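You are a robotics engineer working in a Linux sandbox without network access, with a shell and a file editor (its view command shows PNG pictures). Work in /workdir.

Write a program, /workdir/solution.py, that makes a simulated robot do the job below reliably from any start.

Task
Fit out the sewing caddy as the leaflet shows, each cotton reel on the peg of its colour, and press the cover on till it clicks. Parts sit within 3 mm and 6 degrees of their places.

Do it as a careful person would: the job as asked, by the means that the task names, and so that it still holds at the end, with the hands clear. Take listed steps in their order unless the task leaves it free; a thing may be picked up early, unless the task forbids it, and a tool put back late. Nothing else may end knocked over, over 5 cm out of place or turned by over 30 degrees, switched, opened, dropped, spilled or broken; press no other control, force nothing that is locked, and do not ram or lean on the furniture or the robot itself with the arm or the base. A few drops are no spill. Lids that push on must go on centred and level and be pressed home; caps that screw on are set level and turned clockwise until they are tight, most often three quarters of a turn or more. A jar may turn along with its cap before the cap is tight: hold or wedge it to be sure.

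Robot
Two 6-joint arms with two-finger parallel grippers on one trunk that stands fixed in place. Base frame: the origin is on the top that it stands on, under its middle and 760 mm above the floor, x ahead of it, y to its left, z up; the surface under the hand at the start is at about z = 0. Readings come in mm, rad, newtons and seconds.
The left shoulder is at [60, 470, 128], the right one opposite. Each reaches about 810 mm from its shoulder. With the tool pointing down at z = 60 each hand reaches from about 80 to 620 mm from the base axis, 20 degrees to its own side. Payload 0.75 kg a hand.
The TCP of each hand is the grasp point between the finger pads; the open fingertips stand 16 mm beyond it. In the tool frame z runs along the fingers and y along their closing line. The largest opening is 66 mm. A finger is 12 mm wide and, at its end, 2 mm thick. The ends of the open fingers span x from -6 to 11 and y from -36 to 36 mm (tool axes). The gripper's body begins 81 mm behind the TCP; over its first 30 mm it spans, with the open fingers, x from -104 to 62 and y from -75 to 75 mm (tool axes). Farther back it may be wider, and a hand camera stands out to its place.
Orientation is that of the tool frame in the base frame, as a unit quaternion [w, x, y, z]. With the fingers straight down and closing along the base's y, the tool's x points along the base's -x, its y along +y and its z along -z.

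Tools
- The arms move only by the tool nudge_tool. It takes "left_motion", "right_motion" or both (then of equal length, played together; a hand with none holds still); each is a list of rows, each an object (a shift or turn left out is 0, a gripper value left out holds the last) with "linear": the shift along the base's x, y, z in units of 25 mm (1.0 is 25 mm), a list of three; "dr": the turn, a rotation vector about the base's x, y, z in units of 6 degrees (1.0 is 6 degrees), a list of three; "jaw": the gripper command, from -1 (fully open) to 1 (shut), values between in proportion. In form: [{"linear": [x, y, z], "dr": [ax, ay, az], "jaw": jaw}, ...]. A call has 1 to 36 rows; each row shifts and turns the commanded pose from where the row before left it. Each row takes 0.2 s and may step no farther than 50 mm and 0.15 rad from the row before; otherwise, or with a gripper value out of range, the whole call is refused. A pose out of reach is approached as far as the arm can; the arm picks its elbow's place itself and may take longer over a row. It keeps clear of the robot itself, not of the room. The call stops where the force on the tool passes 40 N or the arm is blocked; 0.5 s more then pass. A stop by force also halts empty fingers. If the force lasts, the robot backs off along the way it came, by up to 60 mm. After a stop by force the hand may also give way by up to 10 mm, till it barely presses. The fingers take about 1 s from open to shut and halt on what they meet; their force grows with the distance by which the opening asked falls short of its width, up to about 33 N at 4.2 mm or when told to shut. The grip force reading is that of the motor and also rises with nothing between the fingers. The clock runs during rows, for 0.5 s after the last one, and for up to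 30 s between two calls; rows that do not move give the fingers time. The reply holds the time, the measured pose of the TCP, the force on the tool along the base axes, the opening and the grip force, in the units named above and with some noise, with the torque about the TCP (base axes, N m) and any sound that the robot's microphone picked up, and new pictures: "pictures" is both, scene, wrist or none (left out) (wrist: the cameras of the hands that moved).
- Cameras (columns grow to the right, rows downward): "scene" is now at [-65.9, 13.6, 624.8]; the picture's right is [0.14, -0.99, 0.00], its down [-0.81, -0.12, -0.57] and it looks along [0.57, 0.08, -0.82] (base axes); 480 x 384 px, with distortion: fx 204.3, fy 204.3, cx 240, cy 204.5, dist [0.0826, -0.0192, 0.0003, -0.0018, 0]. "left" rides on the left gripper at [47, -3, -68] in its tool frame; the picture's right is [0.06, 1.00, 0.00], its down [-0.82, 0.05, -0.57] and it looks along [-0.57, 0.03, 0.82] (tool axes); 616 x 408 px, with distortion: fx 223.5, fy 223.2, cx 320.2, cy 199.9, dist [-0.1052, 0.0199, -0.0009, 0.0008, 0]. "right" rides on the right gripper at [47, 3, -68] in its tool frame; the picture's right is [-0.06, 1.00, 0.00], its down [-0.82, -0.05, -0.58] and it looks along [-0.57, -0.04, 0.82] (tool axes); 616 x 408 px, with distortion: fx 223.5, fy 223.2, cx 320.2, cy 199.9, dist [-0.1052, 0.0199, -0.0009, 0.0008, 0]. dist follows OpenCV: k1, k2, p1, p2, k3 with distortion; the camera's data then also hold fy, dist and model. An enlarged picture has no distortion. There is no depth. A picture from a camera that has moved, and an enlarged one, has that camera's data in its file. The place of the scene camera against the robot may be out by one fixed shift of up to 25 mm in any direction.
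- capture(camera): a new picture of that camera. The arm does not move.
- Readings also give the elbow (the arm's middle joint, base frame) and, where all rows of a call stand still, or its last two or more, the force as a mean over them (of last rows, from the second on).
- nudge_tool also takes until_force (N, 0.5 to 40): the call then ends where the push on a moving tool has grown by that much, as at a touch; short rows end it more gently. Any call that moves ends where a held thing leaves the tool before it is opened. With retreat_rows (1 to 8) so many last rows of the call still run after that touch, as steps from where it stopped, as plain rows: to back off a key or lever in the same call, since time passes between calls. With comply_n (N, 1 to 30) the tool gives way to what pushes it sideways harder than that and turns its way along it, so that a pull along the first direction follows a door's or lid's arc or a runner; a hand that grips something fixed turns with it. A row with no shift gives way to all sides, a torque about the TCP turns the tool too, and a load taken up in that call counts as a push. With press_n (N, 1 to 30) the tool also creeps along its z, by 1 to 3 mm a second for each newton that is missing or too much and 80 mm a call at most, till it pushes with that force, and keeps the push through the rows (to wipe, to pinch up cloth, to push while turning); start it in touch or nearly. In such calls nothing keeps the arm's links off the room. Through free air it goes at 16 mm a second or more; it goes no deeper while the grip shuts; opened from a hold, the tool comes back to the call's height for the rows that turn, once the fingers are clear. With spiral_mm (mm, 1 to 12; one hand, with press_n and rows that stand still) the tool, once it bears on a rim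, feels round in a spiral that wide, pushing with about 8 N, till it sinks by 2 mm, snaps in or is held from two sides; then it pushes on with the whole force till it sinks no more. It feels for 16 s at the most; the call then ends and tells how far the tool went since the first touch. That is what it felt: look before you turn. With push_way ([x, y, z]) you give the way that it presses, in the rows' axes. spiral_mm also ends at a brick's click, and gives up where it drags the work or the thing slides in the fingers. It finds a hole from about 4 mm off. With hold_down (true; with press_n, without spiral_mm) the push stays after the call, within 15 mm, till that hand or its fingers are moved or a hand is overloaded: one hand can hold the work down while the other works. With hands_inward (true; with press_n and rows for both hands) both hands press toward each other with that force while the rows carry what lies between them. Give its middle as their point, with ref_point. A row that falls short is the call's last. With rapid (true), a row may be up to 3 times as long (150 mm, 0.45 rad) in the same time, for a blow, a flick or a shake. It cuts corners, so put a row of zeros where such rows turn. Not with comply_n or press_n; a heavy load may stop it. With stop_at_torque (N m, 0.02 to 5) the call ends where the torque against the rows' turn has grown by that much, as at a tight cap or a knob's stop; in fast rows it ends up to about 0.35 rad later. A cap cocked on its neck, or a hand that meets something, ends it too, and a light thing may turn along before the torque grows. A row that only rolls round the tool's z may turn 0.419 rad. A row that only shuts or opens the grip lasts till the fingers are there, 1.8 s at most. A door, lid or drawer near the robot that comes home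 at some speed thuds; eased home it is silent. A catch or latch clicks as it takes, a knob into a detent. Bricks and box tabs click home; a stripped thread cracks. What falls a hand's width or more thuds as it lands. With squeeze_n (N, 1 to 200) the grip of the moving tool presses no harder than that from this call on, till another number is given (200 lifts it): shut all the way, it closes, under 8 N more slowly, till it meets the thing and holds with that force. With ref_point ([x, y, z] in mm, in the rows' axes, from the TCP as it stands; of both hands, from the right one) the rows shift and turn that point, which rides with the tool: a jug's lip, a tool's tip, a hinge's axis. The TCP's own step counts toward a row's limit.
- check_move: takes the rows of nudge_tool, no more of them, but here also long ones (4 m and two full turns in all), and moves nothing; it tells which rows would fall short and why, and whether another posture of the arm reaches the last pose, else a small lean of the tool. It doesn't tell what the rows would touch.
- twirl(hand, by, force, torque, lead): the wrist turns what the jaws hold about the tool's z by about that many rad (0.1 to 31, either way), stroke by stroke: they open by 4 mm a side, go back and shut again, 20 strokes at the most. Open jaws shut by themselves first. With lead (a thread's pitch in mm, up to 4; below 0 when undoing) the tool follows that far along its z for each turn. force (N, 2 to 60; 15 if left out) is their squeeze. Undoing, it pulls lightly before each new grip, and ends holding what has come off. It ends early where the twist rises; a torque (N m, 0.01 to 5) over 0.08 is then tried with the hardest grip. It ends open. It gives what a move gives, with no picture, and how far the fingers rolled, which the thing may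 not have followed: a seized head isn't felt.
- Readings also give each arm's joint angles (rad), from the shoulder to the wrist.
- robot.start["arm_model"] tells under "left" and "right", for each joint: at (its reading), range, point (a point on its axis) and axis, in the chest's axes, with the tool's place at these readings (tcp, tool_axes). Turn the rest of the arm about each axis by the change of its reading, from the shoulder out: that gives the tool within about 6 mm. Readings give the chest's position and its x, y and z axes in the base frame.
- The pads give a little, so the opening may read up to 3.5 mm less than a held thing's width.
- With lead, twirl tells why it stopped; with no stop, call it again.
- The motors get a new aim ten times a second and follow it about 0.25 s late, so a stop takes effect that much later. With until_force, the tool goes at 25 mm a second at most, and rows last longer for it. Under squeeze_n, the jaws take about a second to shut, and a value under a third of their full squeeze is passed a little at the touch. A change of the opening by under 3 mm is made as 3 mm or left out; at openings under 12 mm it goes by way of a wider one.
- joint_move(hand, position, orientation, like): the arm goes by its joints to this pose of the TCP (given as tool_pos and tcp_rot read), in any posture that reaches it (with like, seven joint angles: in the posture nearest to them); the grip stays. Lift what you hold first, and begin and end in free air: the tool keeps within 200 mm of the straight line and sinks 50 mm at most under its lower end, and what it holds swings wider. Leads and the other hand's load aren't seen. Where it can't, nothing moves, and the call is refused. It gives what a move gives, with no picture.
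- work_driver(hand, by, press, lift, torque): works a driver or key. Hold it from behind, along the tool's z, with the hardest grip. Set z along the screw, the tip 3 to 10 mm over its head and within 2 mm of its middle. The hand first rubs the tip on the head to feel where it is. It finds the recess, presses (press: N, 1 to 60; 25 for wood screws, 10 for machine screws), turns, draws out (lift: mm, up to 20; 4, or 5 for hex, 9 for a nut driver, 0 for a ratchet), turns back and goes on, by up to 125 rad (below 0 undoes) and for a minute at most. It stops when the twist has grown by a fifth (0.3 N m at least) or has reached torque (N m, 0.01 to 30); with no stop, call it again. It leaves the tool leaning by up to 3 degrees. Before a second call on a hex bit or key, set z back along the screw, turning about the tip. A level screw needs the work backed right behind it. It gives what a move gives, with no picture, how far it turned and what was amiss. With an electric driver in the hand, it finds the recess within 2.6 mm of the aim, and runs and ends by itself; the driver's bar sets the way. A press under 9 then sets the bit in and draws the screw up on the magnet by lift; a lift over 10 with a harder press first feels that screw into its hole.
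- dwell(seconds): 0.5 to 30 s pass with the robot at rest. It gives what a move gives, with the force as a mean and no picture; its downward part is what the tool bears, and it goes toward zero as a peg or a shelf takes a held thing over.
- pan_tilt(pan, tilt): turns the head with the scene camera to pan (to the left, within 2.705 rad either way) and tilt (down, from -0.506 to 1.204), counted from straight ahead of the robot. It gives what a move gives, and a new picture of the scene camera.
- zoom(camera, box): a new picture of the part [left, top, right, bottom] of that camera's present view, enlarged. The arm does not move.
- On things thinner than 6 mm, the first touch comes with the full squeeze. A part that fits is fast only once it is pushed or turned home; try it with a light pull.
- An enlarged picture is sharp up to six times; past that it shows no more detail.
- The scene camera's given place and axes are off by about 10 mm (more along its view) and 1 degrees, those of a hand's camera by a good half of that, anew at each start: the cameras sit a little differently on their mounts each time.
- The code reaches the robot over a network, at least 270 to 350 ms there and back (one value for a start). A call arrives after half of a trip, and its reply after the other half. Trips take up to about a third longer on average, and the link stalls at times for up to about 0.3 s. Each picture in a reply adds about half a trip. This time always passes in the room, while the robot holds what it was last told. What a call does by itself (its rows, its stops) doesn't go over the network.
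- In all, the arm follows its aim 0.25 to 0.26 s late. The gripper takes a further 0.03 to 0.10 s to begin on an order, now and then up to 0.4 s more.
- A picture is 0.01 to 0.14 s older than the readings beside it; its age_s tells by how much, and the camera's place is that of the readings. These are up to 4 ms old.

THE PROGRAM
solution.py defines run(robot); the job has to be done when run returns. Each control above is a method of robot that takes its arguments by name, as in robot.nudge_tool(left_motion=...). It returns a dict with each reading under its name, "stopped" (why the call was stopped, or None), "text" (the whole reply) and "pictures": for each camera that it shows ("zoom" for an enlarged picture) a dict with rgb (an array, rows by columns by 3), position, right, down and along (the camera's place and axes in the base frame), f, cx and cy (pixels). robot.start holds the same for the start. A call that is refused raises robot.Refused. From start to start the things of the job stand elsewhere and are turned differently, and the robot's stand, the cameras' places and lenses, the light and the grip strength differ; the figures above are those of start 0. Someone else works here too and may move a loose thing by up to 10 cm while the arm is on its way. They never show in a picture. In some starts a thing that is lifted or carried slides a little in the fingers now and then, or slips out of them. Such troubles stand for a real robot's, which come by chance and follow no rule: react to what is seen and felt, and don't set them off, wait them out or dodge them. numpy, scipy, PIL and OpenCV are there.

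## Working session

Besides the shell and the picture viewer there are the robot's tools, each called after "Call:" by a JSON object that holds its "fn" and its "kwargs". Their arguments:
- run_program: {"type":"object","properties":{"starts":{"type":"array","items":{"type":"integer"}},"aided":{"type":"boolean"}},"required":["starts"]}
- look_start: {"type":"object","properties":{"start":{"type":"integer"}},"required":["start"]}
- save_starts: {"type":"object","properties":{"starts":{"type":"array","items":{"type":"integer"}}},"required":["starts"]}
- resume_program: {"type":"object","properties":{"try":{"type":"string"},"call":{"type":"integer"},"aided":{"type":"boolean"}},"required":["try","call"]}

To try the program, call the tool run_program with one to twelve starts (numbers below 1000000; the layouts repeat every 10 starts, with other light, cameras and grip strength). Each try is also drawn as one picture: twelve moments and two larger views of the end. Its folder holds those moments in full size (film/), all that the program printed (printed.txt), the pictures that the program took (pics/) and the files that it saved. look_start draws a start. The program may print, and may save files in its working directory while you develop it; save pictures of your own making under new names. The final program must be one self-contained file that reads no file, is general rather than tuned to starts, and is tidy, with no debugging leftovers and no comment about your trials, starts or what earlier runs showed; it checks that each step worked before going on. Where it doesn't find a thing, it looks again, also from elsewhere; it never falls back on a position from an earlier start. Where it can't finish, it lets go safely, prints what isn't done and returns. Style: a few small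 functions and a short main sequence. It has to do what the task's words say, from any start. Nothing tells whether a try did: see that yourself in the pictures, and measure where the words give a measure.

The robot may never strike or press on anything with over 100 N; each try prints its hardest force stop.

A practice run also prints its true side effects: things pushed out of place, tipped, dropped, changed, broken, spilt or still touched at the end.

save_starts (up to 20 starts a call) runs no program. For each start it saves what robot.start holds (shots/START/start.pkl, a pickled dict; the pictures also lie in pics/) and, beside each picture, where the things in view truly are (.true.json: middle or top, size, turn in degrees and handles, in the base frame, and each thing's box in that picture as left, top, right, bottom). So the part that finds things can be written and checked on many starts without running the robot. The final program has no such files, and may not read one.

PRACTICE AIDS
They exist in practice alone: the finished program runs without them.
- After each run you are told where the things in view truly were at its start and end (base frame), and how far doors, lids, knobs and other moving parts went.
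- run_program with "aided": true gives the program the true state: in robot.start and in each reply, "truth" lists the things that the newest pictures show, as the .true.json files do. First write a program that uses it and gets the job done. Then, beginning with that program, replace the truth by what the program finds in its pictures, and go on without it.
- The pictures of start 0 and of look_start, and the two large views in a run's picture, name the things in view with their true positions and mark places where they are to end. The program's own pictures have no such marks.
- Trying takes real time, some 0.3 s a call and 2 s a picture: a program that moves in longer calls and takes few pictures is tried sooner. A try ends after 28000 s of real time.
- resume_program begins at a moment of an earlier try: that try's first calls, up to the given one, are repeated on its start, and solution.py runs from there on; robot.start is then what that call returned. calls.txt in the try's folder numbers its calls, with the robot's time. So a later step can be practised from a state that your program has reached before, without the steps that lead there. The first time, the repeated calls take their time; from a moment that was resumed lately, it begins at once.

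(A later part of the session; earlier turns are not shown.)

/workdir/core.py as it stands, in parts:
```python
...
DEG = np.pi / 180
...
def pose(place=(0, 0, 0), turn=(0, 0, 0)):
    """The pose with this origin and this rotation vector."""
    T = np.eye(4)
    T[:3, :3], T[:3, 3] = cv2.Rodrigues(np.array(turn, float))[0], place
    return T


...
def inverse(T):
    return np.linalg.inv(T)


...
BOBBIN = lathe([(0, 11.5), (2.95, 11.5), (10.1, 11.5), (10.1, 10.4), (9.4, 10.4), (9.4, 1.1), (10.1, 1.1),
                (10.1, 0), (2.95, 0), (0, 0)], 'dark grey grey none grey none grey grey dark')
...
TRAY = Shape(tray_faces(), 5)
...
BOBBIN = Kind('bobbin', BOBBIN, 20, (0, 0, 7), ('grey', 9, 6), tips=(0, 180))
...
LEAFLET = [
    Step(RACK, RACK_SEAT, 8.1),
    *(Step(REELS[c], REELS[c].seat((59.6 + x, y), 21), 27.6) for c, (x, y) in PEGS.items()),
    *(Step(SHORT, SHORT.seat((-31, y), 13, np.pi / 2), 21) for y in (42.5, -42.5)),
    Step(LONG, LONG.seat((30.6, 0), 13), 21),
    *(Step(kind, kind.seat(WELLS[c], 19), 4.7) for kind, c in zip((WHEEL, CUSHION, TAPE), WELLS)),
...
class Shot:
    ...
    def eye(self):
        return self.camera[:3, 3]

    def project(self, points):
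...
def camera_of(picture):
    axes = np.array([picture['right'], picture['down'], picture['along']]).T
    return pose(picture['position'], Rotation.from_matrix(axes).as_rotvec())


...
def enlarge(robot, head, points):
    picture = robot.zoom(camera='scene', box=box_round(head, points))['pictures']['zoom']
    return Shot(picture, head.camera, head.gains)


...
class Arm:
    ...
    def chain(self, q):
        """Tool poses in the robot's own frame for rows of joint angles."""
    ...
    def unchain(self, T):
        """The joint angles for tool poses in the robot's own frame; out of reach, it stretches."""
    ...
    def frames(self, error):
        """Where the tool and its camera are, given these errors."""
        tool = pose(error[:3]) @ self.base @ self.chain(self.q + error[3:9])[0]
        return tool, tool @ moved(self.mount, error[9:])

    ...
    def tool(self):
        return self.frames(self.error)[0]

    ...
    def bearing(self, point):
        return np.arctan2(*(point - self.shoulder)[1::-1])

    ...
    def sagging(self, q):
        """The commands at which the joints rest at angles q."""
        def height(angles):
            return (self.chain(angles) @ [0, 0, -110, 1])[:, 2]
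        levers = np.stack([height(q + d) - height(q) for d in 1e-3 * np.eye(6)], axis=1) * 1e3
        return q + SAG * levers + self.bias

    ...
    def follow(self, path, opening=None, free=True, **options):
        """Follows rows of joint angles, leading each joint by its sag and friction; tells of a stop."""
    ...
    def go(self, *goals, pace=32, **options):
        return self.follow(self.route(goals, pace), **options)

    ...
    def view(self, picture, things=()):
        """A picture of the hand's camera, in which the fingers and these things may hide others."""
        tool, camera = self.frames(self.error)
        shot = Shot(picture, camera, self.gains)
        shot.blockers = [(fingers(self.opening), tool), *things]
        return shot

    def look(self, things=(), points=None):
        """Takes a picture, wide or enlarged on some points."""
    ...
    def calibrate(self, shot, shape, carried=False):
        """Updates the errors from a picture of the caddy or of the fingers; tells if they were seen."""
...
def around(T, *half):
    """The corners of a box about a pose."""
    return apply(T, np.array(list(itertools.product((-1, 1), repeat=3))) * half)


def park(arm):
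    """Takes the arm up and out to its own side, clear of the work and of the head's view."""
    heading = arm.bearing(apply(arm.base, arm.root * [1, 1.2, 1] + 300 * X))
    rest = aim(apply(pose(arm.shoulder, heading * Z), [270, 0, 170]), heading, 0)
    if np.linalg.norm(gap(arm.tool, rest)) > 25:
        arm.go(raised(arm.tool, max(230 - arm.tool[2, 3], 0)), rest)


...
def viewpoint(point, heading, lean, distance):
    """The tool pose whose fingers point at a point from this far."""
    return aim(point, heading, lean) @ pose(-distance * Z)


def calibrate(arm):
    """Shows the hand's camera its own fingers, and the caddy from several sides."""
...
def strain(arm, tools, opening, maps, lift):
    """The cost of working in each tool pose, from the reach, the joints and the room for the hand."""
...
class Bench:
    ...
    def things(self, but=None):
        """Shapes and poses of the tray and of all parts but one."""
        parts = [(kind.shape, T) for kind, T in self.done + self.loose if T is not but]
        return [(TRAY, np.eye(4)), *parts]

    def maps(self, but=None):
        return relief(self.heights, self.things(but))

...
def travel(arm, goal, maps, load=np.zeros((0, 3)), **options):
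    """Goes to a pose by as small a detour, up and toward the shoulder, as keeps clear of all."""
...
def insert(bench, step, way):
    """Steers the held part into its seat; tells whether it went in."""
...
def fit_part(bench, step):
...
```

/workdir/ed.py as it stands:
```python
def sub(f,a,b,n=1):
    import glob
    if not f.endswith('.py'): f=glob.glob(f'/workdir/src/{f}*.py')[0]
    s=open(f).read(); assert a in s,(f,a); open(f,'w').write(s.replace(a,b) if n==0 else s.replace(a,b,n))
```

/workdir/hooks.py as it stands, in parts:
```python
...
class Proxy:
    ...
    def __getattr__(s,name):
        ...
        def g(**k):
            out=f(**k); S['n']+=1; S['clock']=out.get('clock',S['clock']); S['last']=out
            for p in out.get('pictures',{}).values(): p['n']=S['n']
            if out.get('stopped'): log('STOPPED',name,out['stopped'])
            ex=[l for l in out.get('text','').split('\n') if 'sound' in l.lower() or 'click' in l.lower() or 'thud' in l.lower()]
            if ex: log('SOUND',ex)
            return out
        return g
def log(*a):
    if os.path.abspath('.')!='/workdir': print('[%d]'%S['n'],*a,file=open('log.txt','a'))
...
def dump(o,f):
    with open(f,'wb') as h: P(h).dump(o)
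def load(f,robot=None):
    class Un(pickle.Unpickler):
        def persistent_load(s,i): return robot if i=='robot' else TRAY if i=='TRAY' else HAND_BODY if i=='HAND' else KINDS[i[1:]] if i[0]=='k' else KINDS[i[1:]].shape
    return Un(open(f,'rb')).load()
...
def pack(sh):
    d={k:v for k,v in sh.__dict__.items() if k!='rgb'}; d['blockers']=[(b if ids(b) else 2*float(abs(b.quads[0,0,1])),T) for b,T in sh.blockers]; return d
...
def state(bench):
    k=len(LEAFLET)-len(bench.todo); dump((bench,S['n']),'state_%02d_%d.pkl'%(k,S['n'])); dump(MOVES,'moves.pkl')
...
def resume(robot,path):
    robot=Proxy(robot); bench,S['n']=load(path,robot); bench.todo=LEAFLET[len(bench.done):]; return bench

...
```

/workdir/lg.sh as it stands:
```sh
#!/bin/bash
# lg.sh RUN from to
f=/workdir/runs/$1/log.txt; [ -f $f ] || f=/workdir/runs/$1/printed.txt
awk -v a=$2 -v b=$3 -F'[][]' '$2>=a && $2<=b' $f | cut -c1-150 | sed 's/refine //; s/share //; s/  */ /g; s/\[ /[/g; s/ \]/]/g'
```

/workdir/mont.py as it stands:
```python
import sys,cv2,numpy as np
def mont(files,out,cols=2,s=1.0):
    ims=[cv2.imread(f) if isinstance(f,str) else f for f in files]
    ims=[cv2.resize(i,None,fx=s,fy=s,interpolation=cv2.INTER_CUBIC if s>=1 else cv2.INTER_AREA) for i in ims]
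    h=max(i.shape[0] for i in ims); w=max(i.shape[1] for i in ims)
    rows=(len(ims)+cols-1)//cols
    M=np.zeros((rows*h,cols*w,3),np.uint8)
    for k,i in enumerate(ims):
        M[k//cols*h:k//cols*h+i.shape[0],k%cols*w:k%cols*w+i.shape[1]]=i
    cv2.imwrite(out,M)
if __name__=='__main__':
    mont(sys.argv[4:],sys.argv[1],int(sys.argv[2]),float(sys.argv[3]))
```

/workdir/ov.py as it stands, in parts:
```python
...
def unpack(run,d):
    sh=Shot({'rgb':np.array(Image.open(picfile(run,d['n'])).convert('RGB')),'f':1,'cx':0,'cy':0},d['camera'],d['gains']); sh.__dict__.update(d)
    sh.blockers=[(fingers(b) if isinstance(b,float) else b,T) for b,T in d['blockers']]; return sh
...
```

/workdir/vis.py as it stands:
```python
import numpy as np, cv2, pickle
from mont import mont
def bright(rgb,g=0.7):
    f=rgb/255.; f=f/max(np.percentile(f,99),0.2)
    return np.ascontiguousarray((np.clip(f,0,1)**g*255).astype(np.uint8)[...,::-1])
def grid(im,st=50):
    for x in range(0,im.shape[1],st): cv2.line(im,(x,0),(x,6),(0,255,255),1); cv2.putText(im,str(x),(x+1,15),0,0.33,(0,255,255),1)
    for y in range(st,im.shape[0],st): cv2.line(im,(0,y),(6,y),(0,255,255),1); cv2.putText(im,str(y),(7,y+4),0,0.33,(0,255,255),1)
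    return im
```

Call:
{"fn": "resume_program", "kwargs": {"try": "019_start5", "call": 473}}

```text
start 5: the program ran to its end; ended at 819 s after 36 calls; force stops 0; side effects: none; picture: runs/021_start5/film.png
truly, at the start (base frame, mm): reel rack middle [458.0, 15.0, 35.0], turned -90.0 degrees; red cotton reel middle [442.0, 192.0, 29.0], turned -90.0 degrees; orange cotton reel middle [529.0, 211.0, 29.0], turned 4.0 degrees; yellow cotton reel middle [576.0, 211.0, 20.0], turned 91.0 degrees; green cotton reel middle [415.0, 295.0, 29.0], turned -76.0 degrees; blue cotton reel middle [286.0, 390.0, 20.0], turned -55.0 degrees; purple cotton reel middle [442.0, 252.0, 29.0], turned -90.0 degrees; long divider middle [510.0, 15.0, 27.0], turned -90.0 degrees; short divider middle [540.0, 90.0, 27.0], turned -90.0 degrees; short divider middle [540.0, -60.0, 27.0], turned -90.0 degrees; needle wheel middle [386.0, 396.0, 9.0], turned -160.0 degrees; tape measure middle [245.0, 192.0, 18.0], turned -90.0 degrees; pin cushion middle [332.0, 250.0, 25.0], turned -126.0 degrees; brass thimble middle [226.0, 268.0, 20.0], turned -90.0 degrees; white bobbin middle [211.0, 423.0, 6.0], turned -105.0 degrees; white bobbin middle [196.0, 199.0, 6.0], turned 124.0 degrees
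truly, at the end (base frame, mm): reel rack middle [372.0, 15.0, 31.0], turned -90.0 degrees; red cotton reel middle [376.0, 115.0, 41.0], turned -105.0 degrees; orange cotton reel middle [376.0, 75.0, 41.0], turned -40.0 degrees; yellow cotton reel middle [376.0, 35.0, 41.0], turned 16.0 degrees; green cotton reel middle [376.0, -5.0, 41.0], turned -120.0 degrees; blue cotton reel middle [376.0, -45.0, 41.0], turned -115.0 degrees; purple cotton reel middle [376.0, -84.0, 41.0], turned -150.0 degrees; long divider middle [343.0, 15.0, 31.0], turned -90.0 degrees; short divider middle [282.0, -28.0, 31.0], turned 0.0 degrees; short divider middle [282.0, 58.0, 31.0], turned -180.0 degrees; needle wheel middle [263.0, 100.0, 28.0], turned 169.0 degrees; tape measure middle [263.0, -71.0, 28.0], turned -90.0 degrees; pin cushion middle [263.0, 14.0, 35.0], turned 124.0 degrees; brass thimble middle [226.0, 268.0, 20.0], turned -90.0 degrees; white bobbin middle [211.0, 423.0, 6.0], turned -105.0 degrees; white bobbin middle [196.0, 199.0, 6.0], turned 124.0 degrees
```

```bash
cd /workdir; tail -14 runs/021_start5/log.txt | cut -c1-700
```

```text
[498]    move 1 by [ 0.4 -0.4 -0.1] miss [-0.6  0.7  0.3  0.  -0.1  0.1] F [-1.6 -2.  -2.8]
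[498]   settled in 8 [-0.4  0.8 -0.8]
[499]    move 2 by [  0.8   0.4 -11.3] miss [ 0.9 -1.7  2.1 -0.1 -0.1 -0.2] F [-0.6 -2.2 -0.9]
[499]   entered [ 1.1 -1.9  2.1] F [-0.6 -2.2 -0.9]
[500]    move 2 by [  0.3  -0.1 -12.2] miss [ 0.4 -2.5  5.9 -0.1 -0.2 -0.1] F [-2.  -4.8  4.7]
[501]   calib False [0. 0. 0. 0. 0. 0.]
[503]   refine cover [ 0.6  1.8  2.3  3.  -0.4  0.4] share 0.40 n 174 at [ 1.6 -1.9 64.9] axis [-0.7 -2.8]
[504] 15 [  0.9   0.4 112. ] [-1.4, -4.7, 15.2] ['clock: 808.7'] ['stopped', 'text', 'clock', 'left_tool_pos', 'left_tcp_rot', 'left_force', 'left_mean force', 'left_wrist_torque', 'left_gripper_width', 'left_grasp_force', 'left_joint angles', 'left_elbow', 'right_tool_pos', 'right_tcp_rot', 'right_force', 'right_mean force', 'right_wrist_torque', 'right_gripper_width', 'right_grasp_force', 'right_joint angles', 'right_elbow', "right joints allow a turn about the tool's z of", 'chest position', 'chest axes', 'head pan, tilt', 'pictures']
[505] 22 [  0.8  -0.2 111.2] [-4.8, -10.5, 22.6] ['clock: 811.5', 'heard: snap'] ['stopped', 'text', 'clock', 'left_tool_pos', 'left_tcp_rot', 'left_force', 'left_mean force', 'left_wrist_torque', 'left_gripper_width', 'left_grasp_force', 'left_joint angles', 'left_elbow', 'right_tool_pos', 'right_tcp_rot', 'right_force', 'right_mean force', 'right_wrist_torque', 'right_gripper_width', 'right_grasp_force', 'right_joint angles', 'right_elbow', "right joints allow a turn about the tool's z of", 'chest position', 'chest axes', 'head pan, tilt', 'heard', 'pictures']
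[506] 30 [  0.9  -0.1 111. ] [-7.9, -17.2, 27.7] ['clock: 814.4'] ['stopped', 'text', 'clock', 'left_tool_pos', 'left_tcp_rot', 'left_force', 'left_mean force', 'left_wrist_torque', 'left_gripper_width', 'left_grasp_force', 'left_joint angles', 'left_elbow', 'right_tool_pos', 'right_tcp_rot', 'right_force', 'right_mean force', 'right_wrist_torque', 'right_gripper_width', 'right_grasp_force', 'right_joint angles', 'right_elbow', "right joints allow a turn about the tool's z of", 'chest position', 'chest axes', 'head pan, tilt', 'pictures']
[507]   grip 18.2 -> 18.5 F0 moved [0.1 0.7 0.2]
[508]    move 3 by [-0. -0. 35.] miss [  0.3  -0.9 -31.6  -1.6   0.7   0.3] F [-3.9 -7.  -1.8]
[509]   refine cover [ 1.1 -1.6  3.8 -0.   0.3 -0.1] share 0.74 n 89 at [ 1.1 -1.6 64.2] axis [0.3 0. ]
[509] RETRY the cover does not sit right
```

```bash
cd /workdir; export OMP_NUM_THREADS=1 OPENBLAS_NUM_THREADS=1; cat > t25.py <<'E'
from hooks import *
M=load('runs/020_start5/moves.pkl'); bench,_=load('runs/019_start5/state_15_473.pkl'); arm=bench.arms[1]
for m in M[-9:]:
    q=m['q']; J=np.array([(arm.chain(q+d)-arm.chain(q))[0,:3,3] for d in 1e-4*np.eye(6)])*1e4
    arm.bias=m['bias']
    d=m['cmd']-arm.sagging(q[None])[0]
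    print(m['n'],'d mrad',d*1e3,'tau Nm',-J@np.array(m['force'])/1e3,'F',m['force'])
E
python t25.py; python - <<'E'
import json,glob
d=json.load(open(sorted(glob.glob('/workdir/shots/*/pics/*scene*.true.json'))[0]))
print(type(d), [ (t.get('name')) for t in (d if isinstance(d,list) else d.get('things',[]))])
E
```

```text
492 d mrad [-2.2  3.3 -1.1 -0.4 -2.4  1.4] tau Nm [-0.6 -0.3 -0.2 -0.2 -0.   0. ] F [0.9, -0.5, -0.6]
493 d mrad [ -2.6  12.6  10.5  -1.9 -17.3   3.7] tau Nm [-0.6  4.5  2.8  0.   0.4 -0. ] F [0.8, -0.9, 8.3]
497 d mrad [ -0.1   9.4  10.1   2.7 -11.6   3.9] tau Nm [-0.3  3.3  2.4  0.1  0.6 -0. ] F [1.1, 0.8, 6.0]
498 d mrad [ -0.9  19.4   8.8   0.4 -14.9   6.7] tau Nm [-0.2  3.9  0.   0.  -1.4 -0. ] F [-4.4, -9.1, 7.4]
499 d mrad [ -1.2  28.1   6.5   1.2 -16.7   6. ] tau Nm [-0.6  4.7 -0.5 -0.1 -2.1  0. ] F [-5.7, -13.2, 9.1]
500 d mrad [ -2.3  35.8  13.8   2.8 -26.9   7.1] tau Nm [-0.4  8.8  2.8  0.2 -1.1  0. ] F [-4.9, -11.1, 16.6]
501 d mrad [ -3.3  46.   13.4   5.1 -30.    5.7] tau Nm [-0.6 11.1  3.1  0.2 -1.6  0. ] F [-6.9, -15.6, 21.0]
502 d mrad [ -2.1  48.5  11.7   9.8 -18.9   5.5] tau Nm [-0.3  9.3  1.   0.1 -2.3 -0. ] F [-9.1, -18.8, 17.9]
504 d mrad [-0.5 -3.5  7.8  6.4 -1.8 -3.4] tau Nm [-0.1 -0.4  0.5 -0.   0.5  0. ] F [1.6, 2.6, -0.6]
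<class 'dict'> ['reel rack', 'red cotton reel', 'orange cotton reel', 'yellow cotton reel', 'green cotton reel', 'blue cotton reel', 'purple cotton reel', 'long divider', 'short divider', 'short divider', 'needle wheel', 'tape measure', 'pin cushion', 'brass thimble', 'white bobbin', 'white bobbin']
```

```bash
cd /workdir; python - <<'E'
from ed import sub
sub('hooks.py',"""            ex=[l for l in out.get('text','').split('\\n') if 'sound' in l.lower() or 'click' in l.lower() or 'thud' in l.lower()]
            if ex: log('SOUND',ex)
""","""            if out.get('heard'): log('SOUND',repr(out['heard']))
""")
E
cat > solution.py <<'E'
import sys; sys.path.insert(0,'/workdir')
from hooks import *
B={}
def snaps():
    b=B['b']
    for p in ((0,135,20),(-92,0,20),(0,-135,30)): enlarge(b.robot,b.head,around(pose(p),25,25,20))
def press(arm):
    snaps()
    q=arm.q; J=np.array([(arm.chain(q+d)-arm.chain(q))[0,2,3] for d in 1e-4*np.eye(6)])*1e4
    C=np.array([4,4,4,15,15,15])*1e-6; last=q
    for n in range(6,36,3):
        new=q-C*J*n; arm.follow(np.array([last,new]),free=False); last=new
        log(n,arm.tool[:3,3])
    arm.follow(np.array([last,q]),free=False)
    snaps()
core.press_home=press
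def run(robot):
    bench=B['b']=resume(robot,'/workdir/runs/019_start5/state_15_473.pkl')
    bench.todo=LEAFLET[-1:]
    try: core.fit_part(bench,bench.todo[0])
    except Retry as e: log('RETRY',e)
    park(bench.arms[1]); arm=bench.arms[0]
    arm.go(viewpoint((0,135,20),-70*DEG,50*DEG,150)); arm.look(points=around(pose((0,135,20)),45,10,25)); park(arm)
    state(bench)
E

```

```text
(no output)
```

Call:
{"fn": "resume_program", "kwargs": {"try": "019_start5", "call": 473}}

```text
start 5: the program ran to its end; ended at 836 s after 47 calls; force stops 0; side effects: none; picture: runs/022_start5/film.png
truly, at the start (base frame, mm): reel rack middle [458.0, 15.0, 35.0], turned -90.0 degrees; red cotton reel middle [442.0, 192.0, 29.0], turned -90.0 degrees; orange cotton reel middle [529.0, 211.0, 29.0], turned 4.0 degrees; yellow cotton reel middle [576.0, 211.0, 20.0], turned 91.0 degrees; green cotton reel middle [415.0, 295.0, 29.0], turned -76.0 degrees; blue cotton reel middle [286.0, 390.0, 20.0], turned -55.0 degrees; purple cotton reel middle [442.0, 252.0, 29.0], turned -90.0 degrees; long divider middle [510.0, 15.0, 27.0], turned -90.0 degrees; short divider middle [540.0, 90.0, 27.0], turned -90.0 degrees; short divider middle [540.0, -60.0, 27.0], turned -90.0 degrees; needle wheel middle [386.0, 396.0, 9.0], turned -160.0 degrees; tape measure middle [245.0, 192.0, 18.0], turned -90.0 degrees; pin cushion middle [332.0, 250.0, 25.0], turned -126.0 degrees; brass thimble middle [226.0, 268.0, 20.0], turned -90.0 degrees; white bobbin middle [211.0, 423.0, 6.0], turned -105.0 degrees; white bobbin middle [196.0, 199.0, 6.0], turned 124.0 degrees
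truly, at the end (base frame, mm): reel rack middle [372.0, 15.0, 31.0], turned -90.0 degrees; red cotton reel middle [376.0, 115.0, 41.0], turned -105.0 degrees; orange cotton reel middle [376.0, 75.0, 41.0], turned -40.0 degrees; yellow cotton reel middle [376.0, 35.0, 41.0], turned 16.0 degrees; green cotton reel middle [376.0, -5.0, 41.0], turned -120.0 degrees; blue cotton reel middle [376.0, -45.0, 41.0], turned -115.0 degrees; purple cotton reel middle [376.0, -85.0, 41.0], turned -150.0 degrees; long divider middle [343.0, 15.0, 31.0], turned -90.0 degrees; short divider middle [282.0, -28.0, 31.0], turned 0.0 degrees; short divider middle [282.0, 58.0, 31.0], turned 180.0 degrees; needle wheel middle [263.0, 99.0, 28.0], turned 169.0 degrees; tape measure middle [263.0, -71.0, 28.0], turned -90.0 degrees; pin cushion middle [263.0, 14.0, 35.0], turned 124.0 degrees; brass thimble middle [226.0, 268.0, 20.0], turned -90.0 degrees; white bobbin middle [211.0, 423.0, 6.0], turned -105.0 degrees; white bobbin middle [196.0, 199.0, 6.0], turned 124.0 degrees
```

```bash
cd /workdir; ./lg.sh 022_start5 490 999; p=runs/022_start5/pics; python mont.py v/a.png 3 0.8 $(ls $p/*.png | tail -8)
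```

```text
[490] move 1 by [0.4 2.3 -3.6] miss [0.5 -0.9 -1.8 -0.2 -0.1 -0.1] F [-2.7 -3.7 -3.9]
[491] move 2 by [-0.5 0.7 1.8] miss [0.5 -0.1 -1.1 -0.1 -0. 0.2] F [0.8 1.6 -0.6]
[491] settled in 2 [0.5 -0.2 -1.1]
[492] move 2 by [0.1 1. -11.] miss [0.6 -0.6 1.6 0. -0.2 -0.1] F [-3.4 -7.8 -2.6]
[492] entered [1. -0.5 1.6] F [-3.4 -7.8 -2.6]
[493] move 2 by [-1.3 -0.2 -11.8] miss [1. -0.8 9.6 0.5 -0.3 0.1] F [0. -1.4 8.4]
[494] calib False [0. 0. 0. 0. 0. 0.]
[496] cover [0.9 -0.5 -0. -0.8 -1.2 -0.2] 0.43 n 188 at [2.2 -2. 65.9] axis [-1.6 0.3]
[500] move 1 by [-1.7 -3.5 -10.5] miss [1.6 4.1 10.6 1.5 -0.6 -0.2] F [-0.8 -1. 3.9]
[500] 6 [1.3 -0.8 112.5]
[501] move 1 by [-0.9 -1.8 -5.2] miss [2.2 5.7 15.8 2.2 -0.9 -0.2] F [1. 1. 6.2]
[501] 9 [1.1 -1. 112.5]
[502] move 1 by [-0.9 -1.8 -5.2] miss [2.9 7.4 20.8 2.8 -1.2 -0.3] F [2.4 2.1 9.8]
[502] 12 [0.9 -1.1 112.4]
[503] move 1 by [-0.9 -1.9 -5.1] miss [3.7 9.1 25.8 3.4 -1.4 -0.3] F [1.5 2.2 13.4]
[503] 15 [0.8 -1.3 112.3]
[504] move 1 by [-1. -1.9 -5.1] miss [4.6 10.9 30.9 4. -1.7 -0.3] F [1.6 2.2 15.9]
[504] 18 [0.8 -1.4 112.3]
[505] SOUND 'snap'
[505] move 1 by [-1. -2. -5.] miss [5.8 13. 35.4 4.8 -2.1 -0.5] F [2.9 7.3 18.3]
[505] 21 [0.9 -1.3 111.7]
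[506] move 1 by [-1. -2. -5.] miss [6.8 15. 40.4 5.5 -2.5 -0.4] F [-0.6 0.6 15.5]
[506] 24 [0.9 -1.3 111.7]
[507] move 1 by [-1. -2.1 -5.] miss [7.8 17.1 45.2 6.3 -2.7 -0.5] F [1.2 2.7 21.6]
[507] 27 [0.9 -1.3 111.7]
[508] move 1 by [-1.1 -2.1 -4.9] miss [8.8 19.1 50.2 6.9 -3.1 -0.5] F [3.5 4.6 24.8]
[508] 30 [0.8 -1.4 111.7]
[509] move 1 by [-1.1 -2.1 -4.9] miss [9.8 21.3 55. 7.6 -3.4 -0.6] F [-0.2 -1. 26.]
[509] 33 [0.8 -1.4 111.7]
[510] move 1 by [10.5 21.2 55.8] miss [-0.5 0. -0.8 0. 0.3 -0.] F [0.5 -0.2 -4.6]
[514] grip 18.2 -> 18.4 F0 moved [0.3 -0.3 -0.]
[515] move 3 by [-0. 0. 35.] miss [0.7 0.9 -0.2 0.1 -0.1 -0.1] F [3.5 4.4 1.]
[516] cover [0.4 -1.7 3.9 -0.2 0.4 -0.2] 0.72 n 84 at [0.4 -1.7 64.3] axis [0.4 0.2]
[516] RETRY the cover does not sit right
[517] move 24 by [1.8 -568.9 152.3] miss [-0.4 0.2 1.9 -0.1 -0.6 -0.] F [-1. -1.1 -1.4]
[518] move 16 by [-40.3 -290.7 -179.6] miss [-1.9 -0.4 -0.9 0. -0.1 -0.4] F [-3.3 0.9 -0.6]
[520] move 20 by [41.9 293.9 180.] miss [1.8 -1.8 -1.7 -0. 0.4 0.] F [-0.2 -0.6 -1.4]
```

View /workdir/v/a.png

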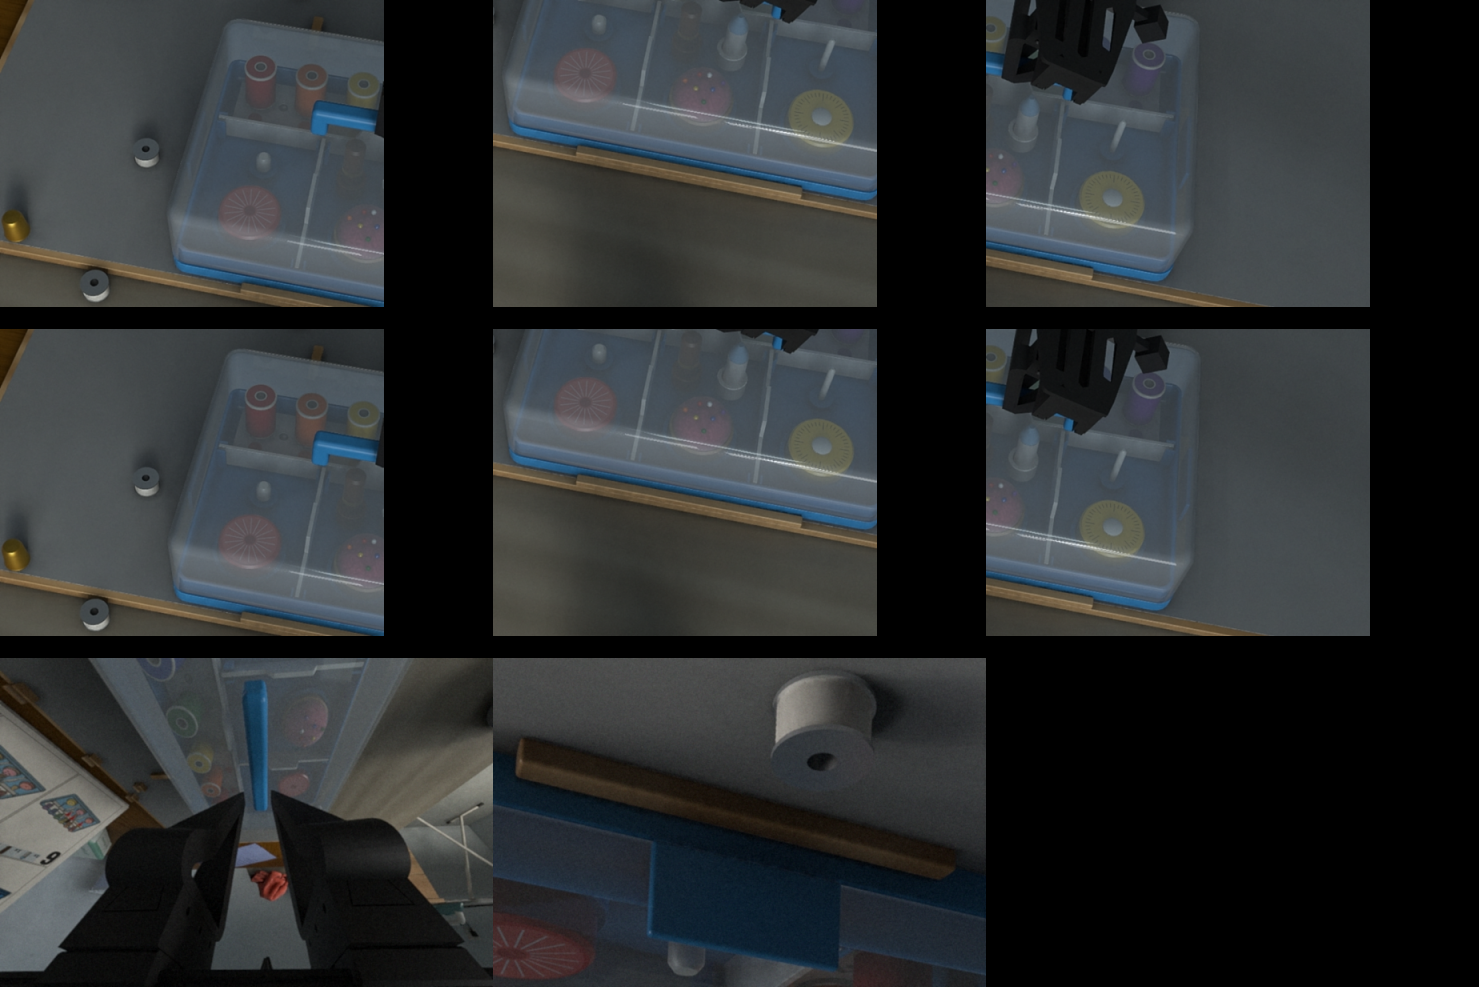

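```bash
cd /workdir; export OMP_NUM_THREADS=1 OPENBLAS_NUM_THREADS=1; cat > t26.py <<'E'
from ov import *
from vis import bright
bench,_=load(sorted(glob.glob('runs/022_start5/state_*'))[-1]); arm=bench.arms[0]
f=sorted(glob.glob('runs/022_start5/pics/*.png'))[-1]; p=json.load(open(f[:-3]+'json')); print(p.keys())
p['rgb']=np.array(Image.open(f).convert('RGB'))
from tools import cam_of
c=p.get('camera',p)
arm.q=arm.unchain(camera_of(c)@inverse(arm.mount))[0]; sh=arm.view({**c,'rgb':p['rgb'],'f':c.get('f',c.get('fx'))})
im=cv2.resize(bright(sh.rgb*1.5),None,fx=2,fy=2)
def line(a,b,col):
    u=((sh.project(np.array([a,b],float))+.5)*2).astype(int); cv2.line(im,tuple(u[0]),tuple(u[1]),col,1)
line((-45,134.1,18.8),(-30,134.1,18.8),(0,0,255)); line((-45,134.1,11.3),(-30,134.1,11.3),(0,0,255))
line((30,133,22.6),(45,133,22.6),(0,255,0)); line((30,130,18.8),(45,130,18.8),(0,255,255))
line((-10,135,22.6),(10,135,22.6),(255,0,255)); line((-10,135,46.2),(10,135,46.2),(255,0,255))
cv2.imwrite('v/a.png',im[::-1,::-1])
E
python t26.py
```

```text
dict_keys(['position', 'right', 'down', 'along', 'f', 'cx', 'cy', 'age_s'])
```

View /workdir/v/a.png

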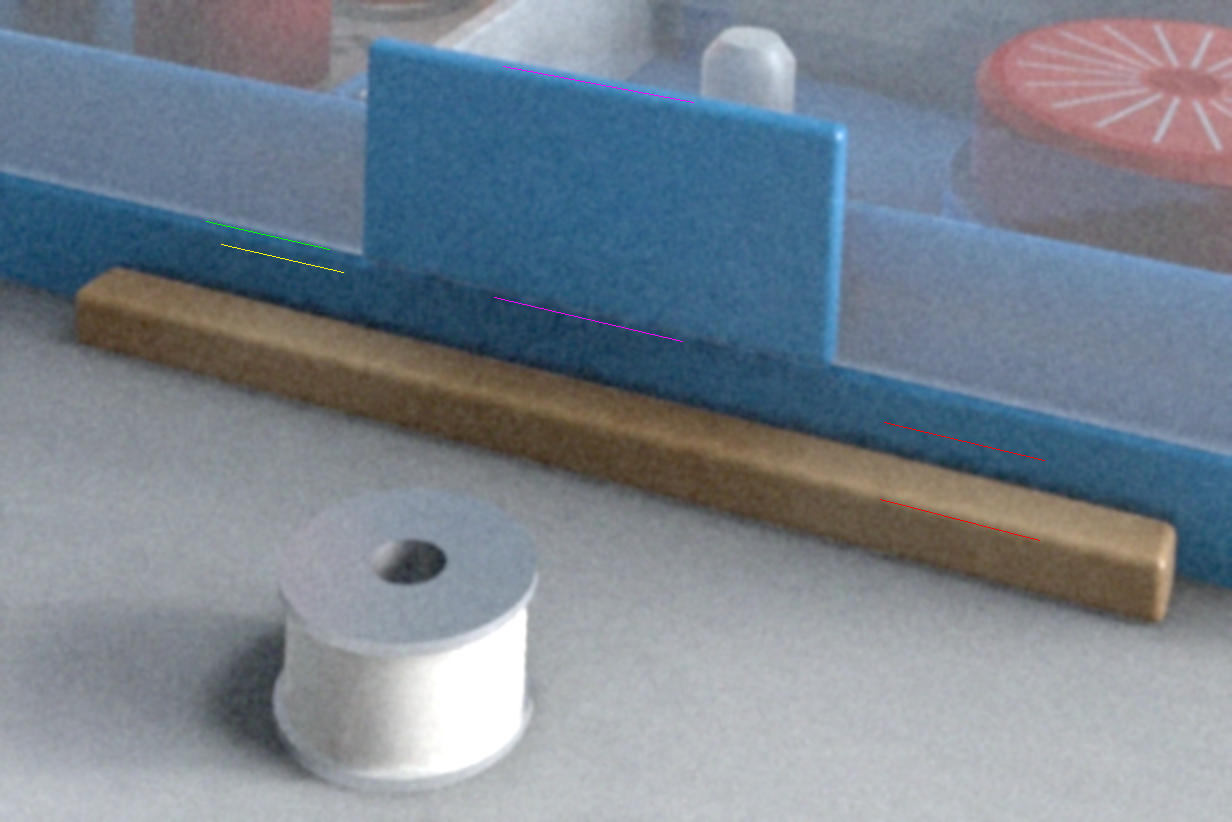

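```bash
cd /workdir; export OMP_NUM_THREADS=1 OPENBLAS_NUM_THREADS=1
ls runs/019_start5/o | grep -i thimble | head -12 | tr '\n' ' '; ls runs/019_start5/o | grep -i bobbin | tr '\n' ' '; python ov.py 019_start5 0475_th 0483_th 0487_th 0494_th 0578_th 0580_th 0575_th 0495_th 0496_th 0493_th 0484_th 0488_th
```

```text
0475_thimble.pkl 0483_thimble.pkl 0486_thimble.pkl 0498_thimble.pkl 0502_thimble.pkl 0513_thimble.pkl 0517_thimble.pkl 0525_thimble.pkl 0529_thimble.pkl 0541_thimble.pkl 0545_thimble.pkl 0556_thimble.pkl 1598_bobbin.pkl 1614_bobbin.pkl 1617_bobbin.pkl 1627_bobbin.pkl 1630_bobbin.pkl 1632_bobbin.pkl 1667_bobbin.pkl 1669_bobbin.pkl 1671_bobbin.pkl 0475_thimble.pkl [0. 0. 0. 0. 0. 0.] 0.57 35
0483_thimble.pkl [0. 0. 0. 0. 0. 0.] 0.69 74
0575_thimble.pkl [0. 0. 0. 0. 0. 0.] 0.63 40
```

View /workdir/v/a.png

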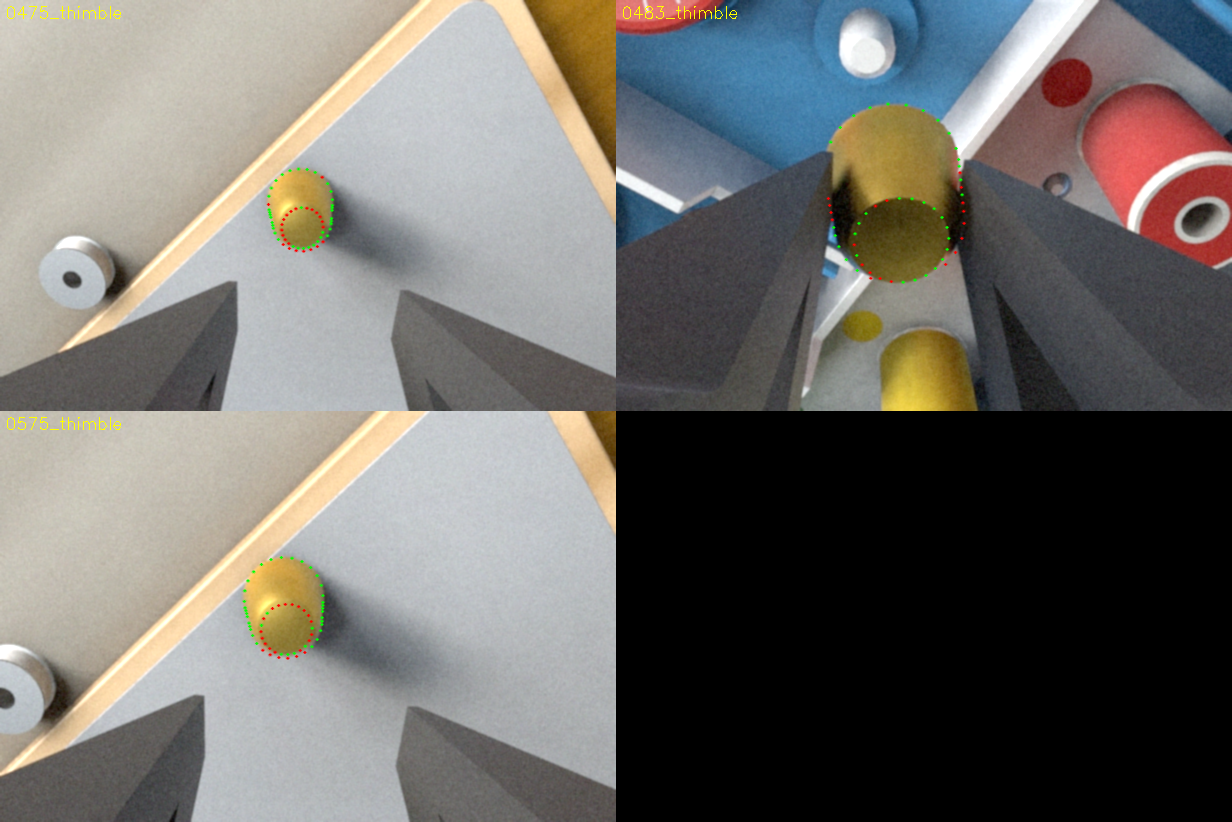

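```bash
cd /workdir; python - <<'E'
import json,glob
d=json.load(open(sorted(glob.glob('/workdir/shots/0/pics/*scene*.true.json'))[0]))
for t in d['things']: print({k:v for k,v in t.items() if k not in('box',)})
print([k for k in d])
E
ls runs/019_start0/state_00* runs/018_start1/state_00*
```

```text
{'name': 'reel rack', 'centre': [458.0, 15.0, 35.0], 'size': [236.0, 46.0, 36.0], 'yaw': -90.0, 'tilt': 0, 'foot_top_z': [17.0, 53.0]}
{'name': 'red cotton reel', 'centre': [442.0, 192.0, 29.0], 'size': [25.0, 24.0, 40.0], 'yaw': -90.0, 'tilt': 0, 'foot_top_z': [9.0, 49.0]}
{'name': 'orange cotton reel', 'centre': [507.0, 223.0, 29.0], 'size': [25.0, 24.0, 40.0], 'yaw': 43.0, 'tilt': 0, 'foot_top_z': [9.0, 49.0]}
{'name': 'yellow cotton reel', 'centre': [375.0, 192.0, 29.0], 'size': [25.0, 24.0, 40.0], 'yaw': -90.0, 'tilt': 0, 'foot_top_z': [9.0, 49.0]}
{'name': 'green cotton reel', 'centre': [481.0, 375.0, 12.0], 'size': [25.0, 24.0, 40.0], 'yaw': -177.0, 'tilt': 90, 'foot_top_z': [-4.0, 27.0]}
{'name': 'blue cotton reel', 'centre': [103.0, 253.0, 20.0], 'size': [25.0, 24.0, 40.0], 'yaw': 7.0, 'tilt': 0, 'foot_top_z': [0.0, 40.0]}
{'name': 'purple cotton reel', 'centre': [442.0, 252.0, 29.0], 'size': [25.0, 24.0, 40.0], 'yaw': -90.0, 'tilt': 0, 'foot_top_z': [9.0, 49.0]}
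{'name': 'long divider', 'centre': [510.0, 15.0, 27.0], 'size': [252.0, 3.0, 35.0], 'yaw': -90.0, 'tilt': 0, 'foot_top_z': [9.0, 44.0]}
{'name': 'short divider', 'centre': [540.0, 90.0, 27.0], 'size': [114.0, 3.0, 35.0], 'yaw': -90.0, 'tilt': 0, 'foot_top_z': [9.0, 44.0]}
{'name': 'short divider', 'centre': [540.0, -60.0, 27.0], 'size': [114.0, 3.0, 35.0], 'yaw': -90.0, 'tilt': 0, 'foot_top_z': [9.0, 44.0]}
{'name': 'needle wheel', 'centre': [391.0, 382.0, 9.0], 'size': [46.0, 46.0, 17.0], 'yaw': -170.0, 'tilt': 0, 'foot_top_z': [0.0, 17.0]}
{'name': 'tape measure', 'centre': [245.0, 192.0, 18.0], 'size': [46.0, 46.0, 17.0], 'yaw': -90.0, 'tilt': 0, 'foot_top_z': [9.0, 26.0]}
{'name': 'pin cushion', 'centre': [366.0, 247.0, 25.0], 'size': [46.0, 46.0, 32.0], 'yaw': 162.0, 'tilt': 0, 'foot_top_z': [9.0, 42.0]}
{'name': 'brass thimble', 'centre': [245.0, 252.0, 20.0], 'size': [18.0, 17.0, 22.0], 'yaw': -90.0, 'tilt': 0, 'foot_top_z': [9.0, 31.0]}
{'name': 'white bobbin', 'centre': [235.0, 412.0, 6.0], 'size': [20.0, 19.0, 12.0], 'yaw': -21.0, 'tilt': 0, 'foot_top_z': [0.0, 12.0]}
{'name': 'white bobbin', 'centre': [306.0, 228.0, 15.0], 'size': [20.0, 19.0, 12.0], 'yaw': 15.0, 'tilt': 0, 'foot_top_z': [9.0, 21.0]}
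['time_s', 'things']
runs/018_start1/state_00_63.pkl
runs/019_start0/state_00_58.pkl
```

```bash
cd /workdir; cat > solution.py <<'E'
import sys; sys.path.insert(0,'/workdir')
from hooks import *
def run(robot):
    bench=resume(robot,'/workdir/runs/019_start5/state_15_473.pkl'); arm=bench.arms[0]; maps=bench.maps(); out=[]
    T={'th':(-86,253,20),'cups':(0,0,40),'discs':(-50,-40,28),'post':(2,85,26),'spin':(2,-85,40)}
    T['bob']=tuple([t for k,t in bench.loose if k is BOBBIN and t[2,3]>12][0][:3,3])
    for name,p in T.items():
        for turn,lean,d in ((-35,45,75),(35,40,90),(0,10,70),(-70,25,90)):
            if p[1]<100: d+=40
            g=viewpoint(p,arm.bearing(np.array(p))+turn*DEG,lean*DEG,d)
            if not np.isfinite(strain(arm,g[None],66,maps,0)[0]): log('skip',name,turn); continue
            travel(arm,g,maps,opening=66); w=arm.look(bench.things()[1:]); ok=arm.calibrate(w,TRAY)
            w.camera=arm.frames(arm.error)[1]
            s=arm.look(bench.things(),around(pose(p),*((30,30,35) if p[1]<100 else (14,14,14)))); out.append((name,ok,pack(w),pack(s)))
    dump(out,'views.pkl'); state(bench)
E

```

```text
(no output)
```

Call:
{"fn": "resume_program", "kwargs": {"try": "019_start5", "call": 473}}

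```text
start 5: the program ran to its end; ended at 867 s after 69 calls; force stops 0; side effects: none; picture: runs/023_start5/film.png
truly, at the start (base frame, mm): reel rack middle [458.0, 15.0, 35.0], turned -90.0 degrees; red cotton reel middle [442.0, 192.0, 29.0], turned -90.0 degrees; orange cotton reel middle [529.0, 211.0, 29.0], turned 4.0 degrees; yellow cotton reel middle [576.0, 211.0, 20.0], turned 91.0 degrees; green cotton reel middle [415.0, 295.0, 29.0], turned -76.0 degrees; blue cotton reel middle [286.0, 390.0, 20.0], turned -55.0 degrees; purple cotton reel middle [442.0, 252.0, 29.0], turned -90.0 degrees; long divider middle [510.0, 15.0, 27.0], turned -90.0 degrees; short divider middle [540.0, 90.0, 27.0], turned -90.0 degrees; short divider middle [540.0, -60.0, 27.0], turned -90.0 degrees; needle wheel middle [386.0, 396.0, 9.0], turned -160.0 degrees; tape measure middle [245.0, 192.0, 18.0], turned -90.0 degrees; pin cushion middle [332.0, 250.0, 25.0], turned -126.0 degrees; brass thimble middle [226.0, 268.0, 20.0], turned -90.0 degrees; white bobbin middle [211.0, 423.0, 6.0], turned -105.0 degrees; white bobbin middle [196.0, 199.0, 6.0], turned 124.0 degrees
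truly, at the end (base frame, mm): reel rack middle [372.0, 15.0, 31.0], turned -90.0 degrees; red cotton reel middle [376.0, 115.0, 41.0], turned -105.0 degrees; orange cotton reel middle [376.0, 75.0, 41.0], turned -40.0 degrees; yellow cotton reel middle [376.0, 35.0, 41.0], turned 16.0 degrees; green cotton reel middle [376.0, -5.0, 41.0], turned -120.0 degrees; blue cotton reel middle [376.0, -45.0, 41.0], turned -115.0 degrees; purple cotton reel middle [376.0, -85.0, 41.0], turned -150.0 degrees; long divider middle [343.0, 15.0, 31.0], turned -90.0 degrees; short divider middle [282.0, -28.0, 31.0], turned 0.0 degrees; short divider middle [282.0, 58.0, 31.0], turned 180.0 degrees; needle wheel middle [263.0, 99.0, 28.0], turned 169.0 degrees; tape measure middle [263.0, -71.0, 28.0], turned -90.0 degrees; pin cushion middle [263.0, 14.0, 35.0], turned 124.0 degrees; brass thimble middle [226.0, 268.0, 20.0], turned -90.0 degrees; white bobbin middle [211.0, 423.0, 6.0], turned -105.0 degrees; white bobbin middle [196.0, 199.0, 6.0], turned 124.0 degrees
```

```bash
cd /workdir; export OMP_NUM_THREADS=1 OPENBLAS_NUM_THREADS=1; grep -E 'skip|False|STOP' runs/023_start5/log.txt; cat > t27.py <<'E'
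from ov import *
from vis import bright
V=load('runs/023_start5/views.pkl'); ims=[]
for name,ok,w,s in V:
    sh=unpack('runs/023_start5',s); im=bright(sh.rgb); cv2.putText(im,'%d %s'%(len(ims),name),(5,25),0,.9,(0,255,255),2); ims.append(im)
mont(ims,'v/a.png',4,.55)
E
python t27.py
```

```text
[475]   calib False [0. 0. 0. 0. 0. 0.]
[530] skip spin -70
[532]   calib False [0. 0. 0. 0. 0. 0.]
```

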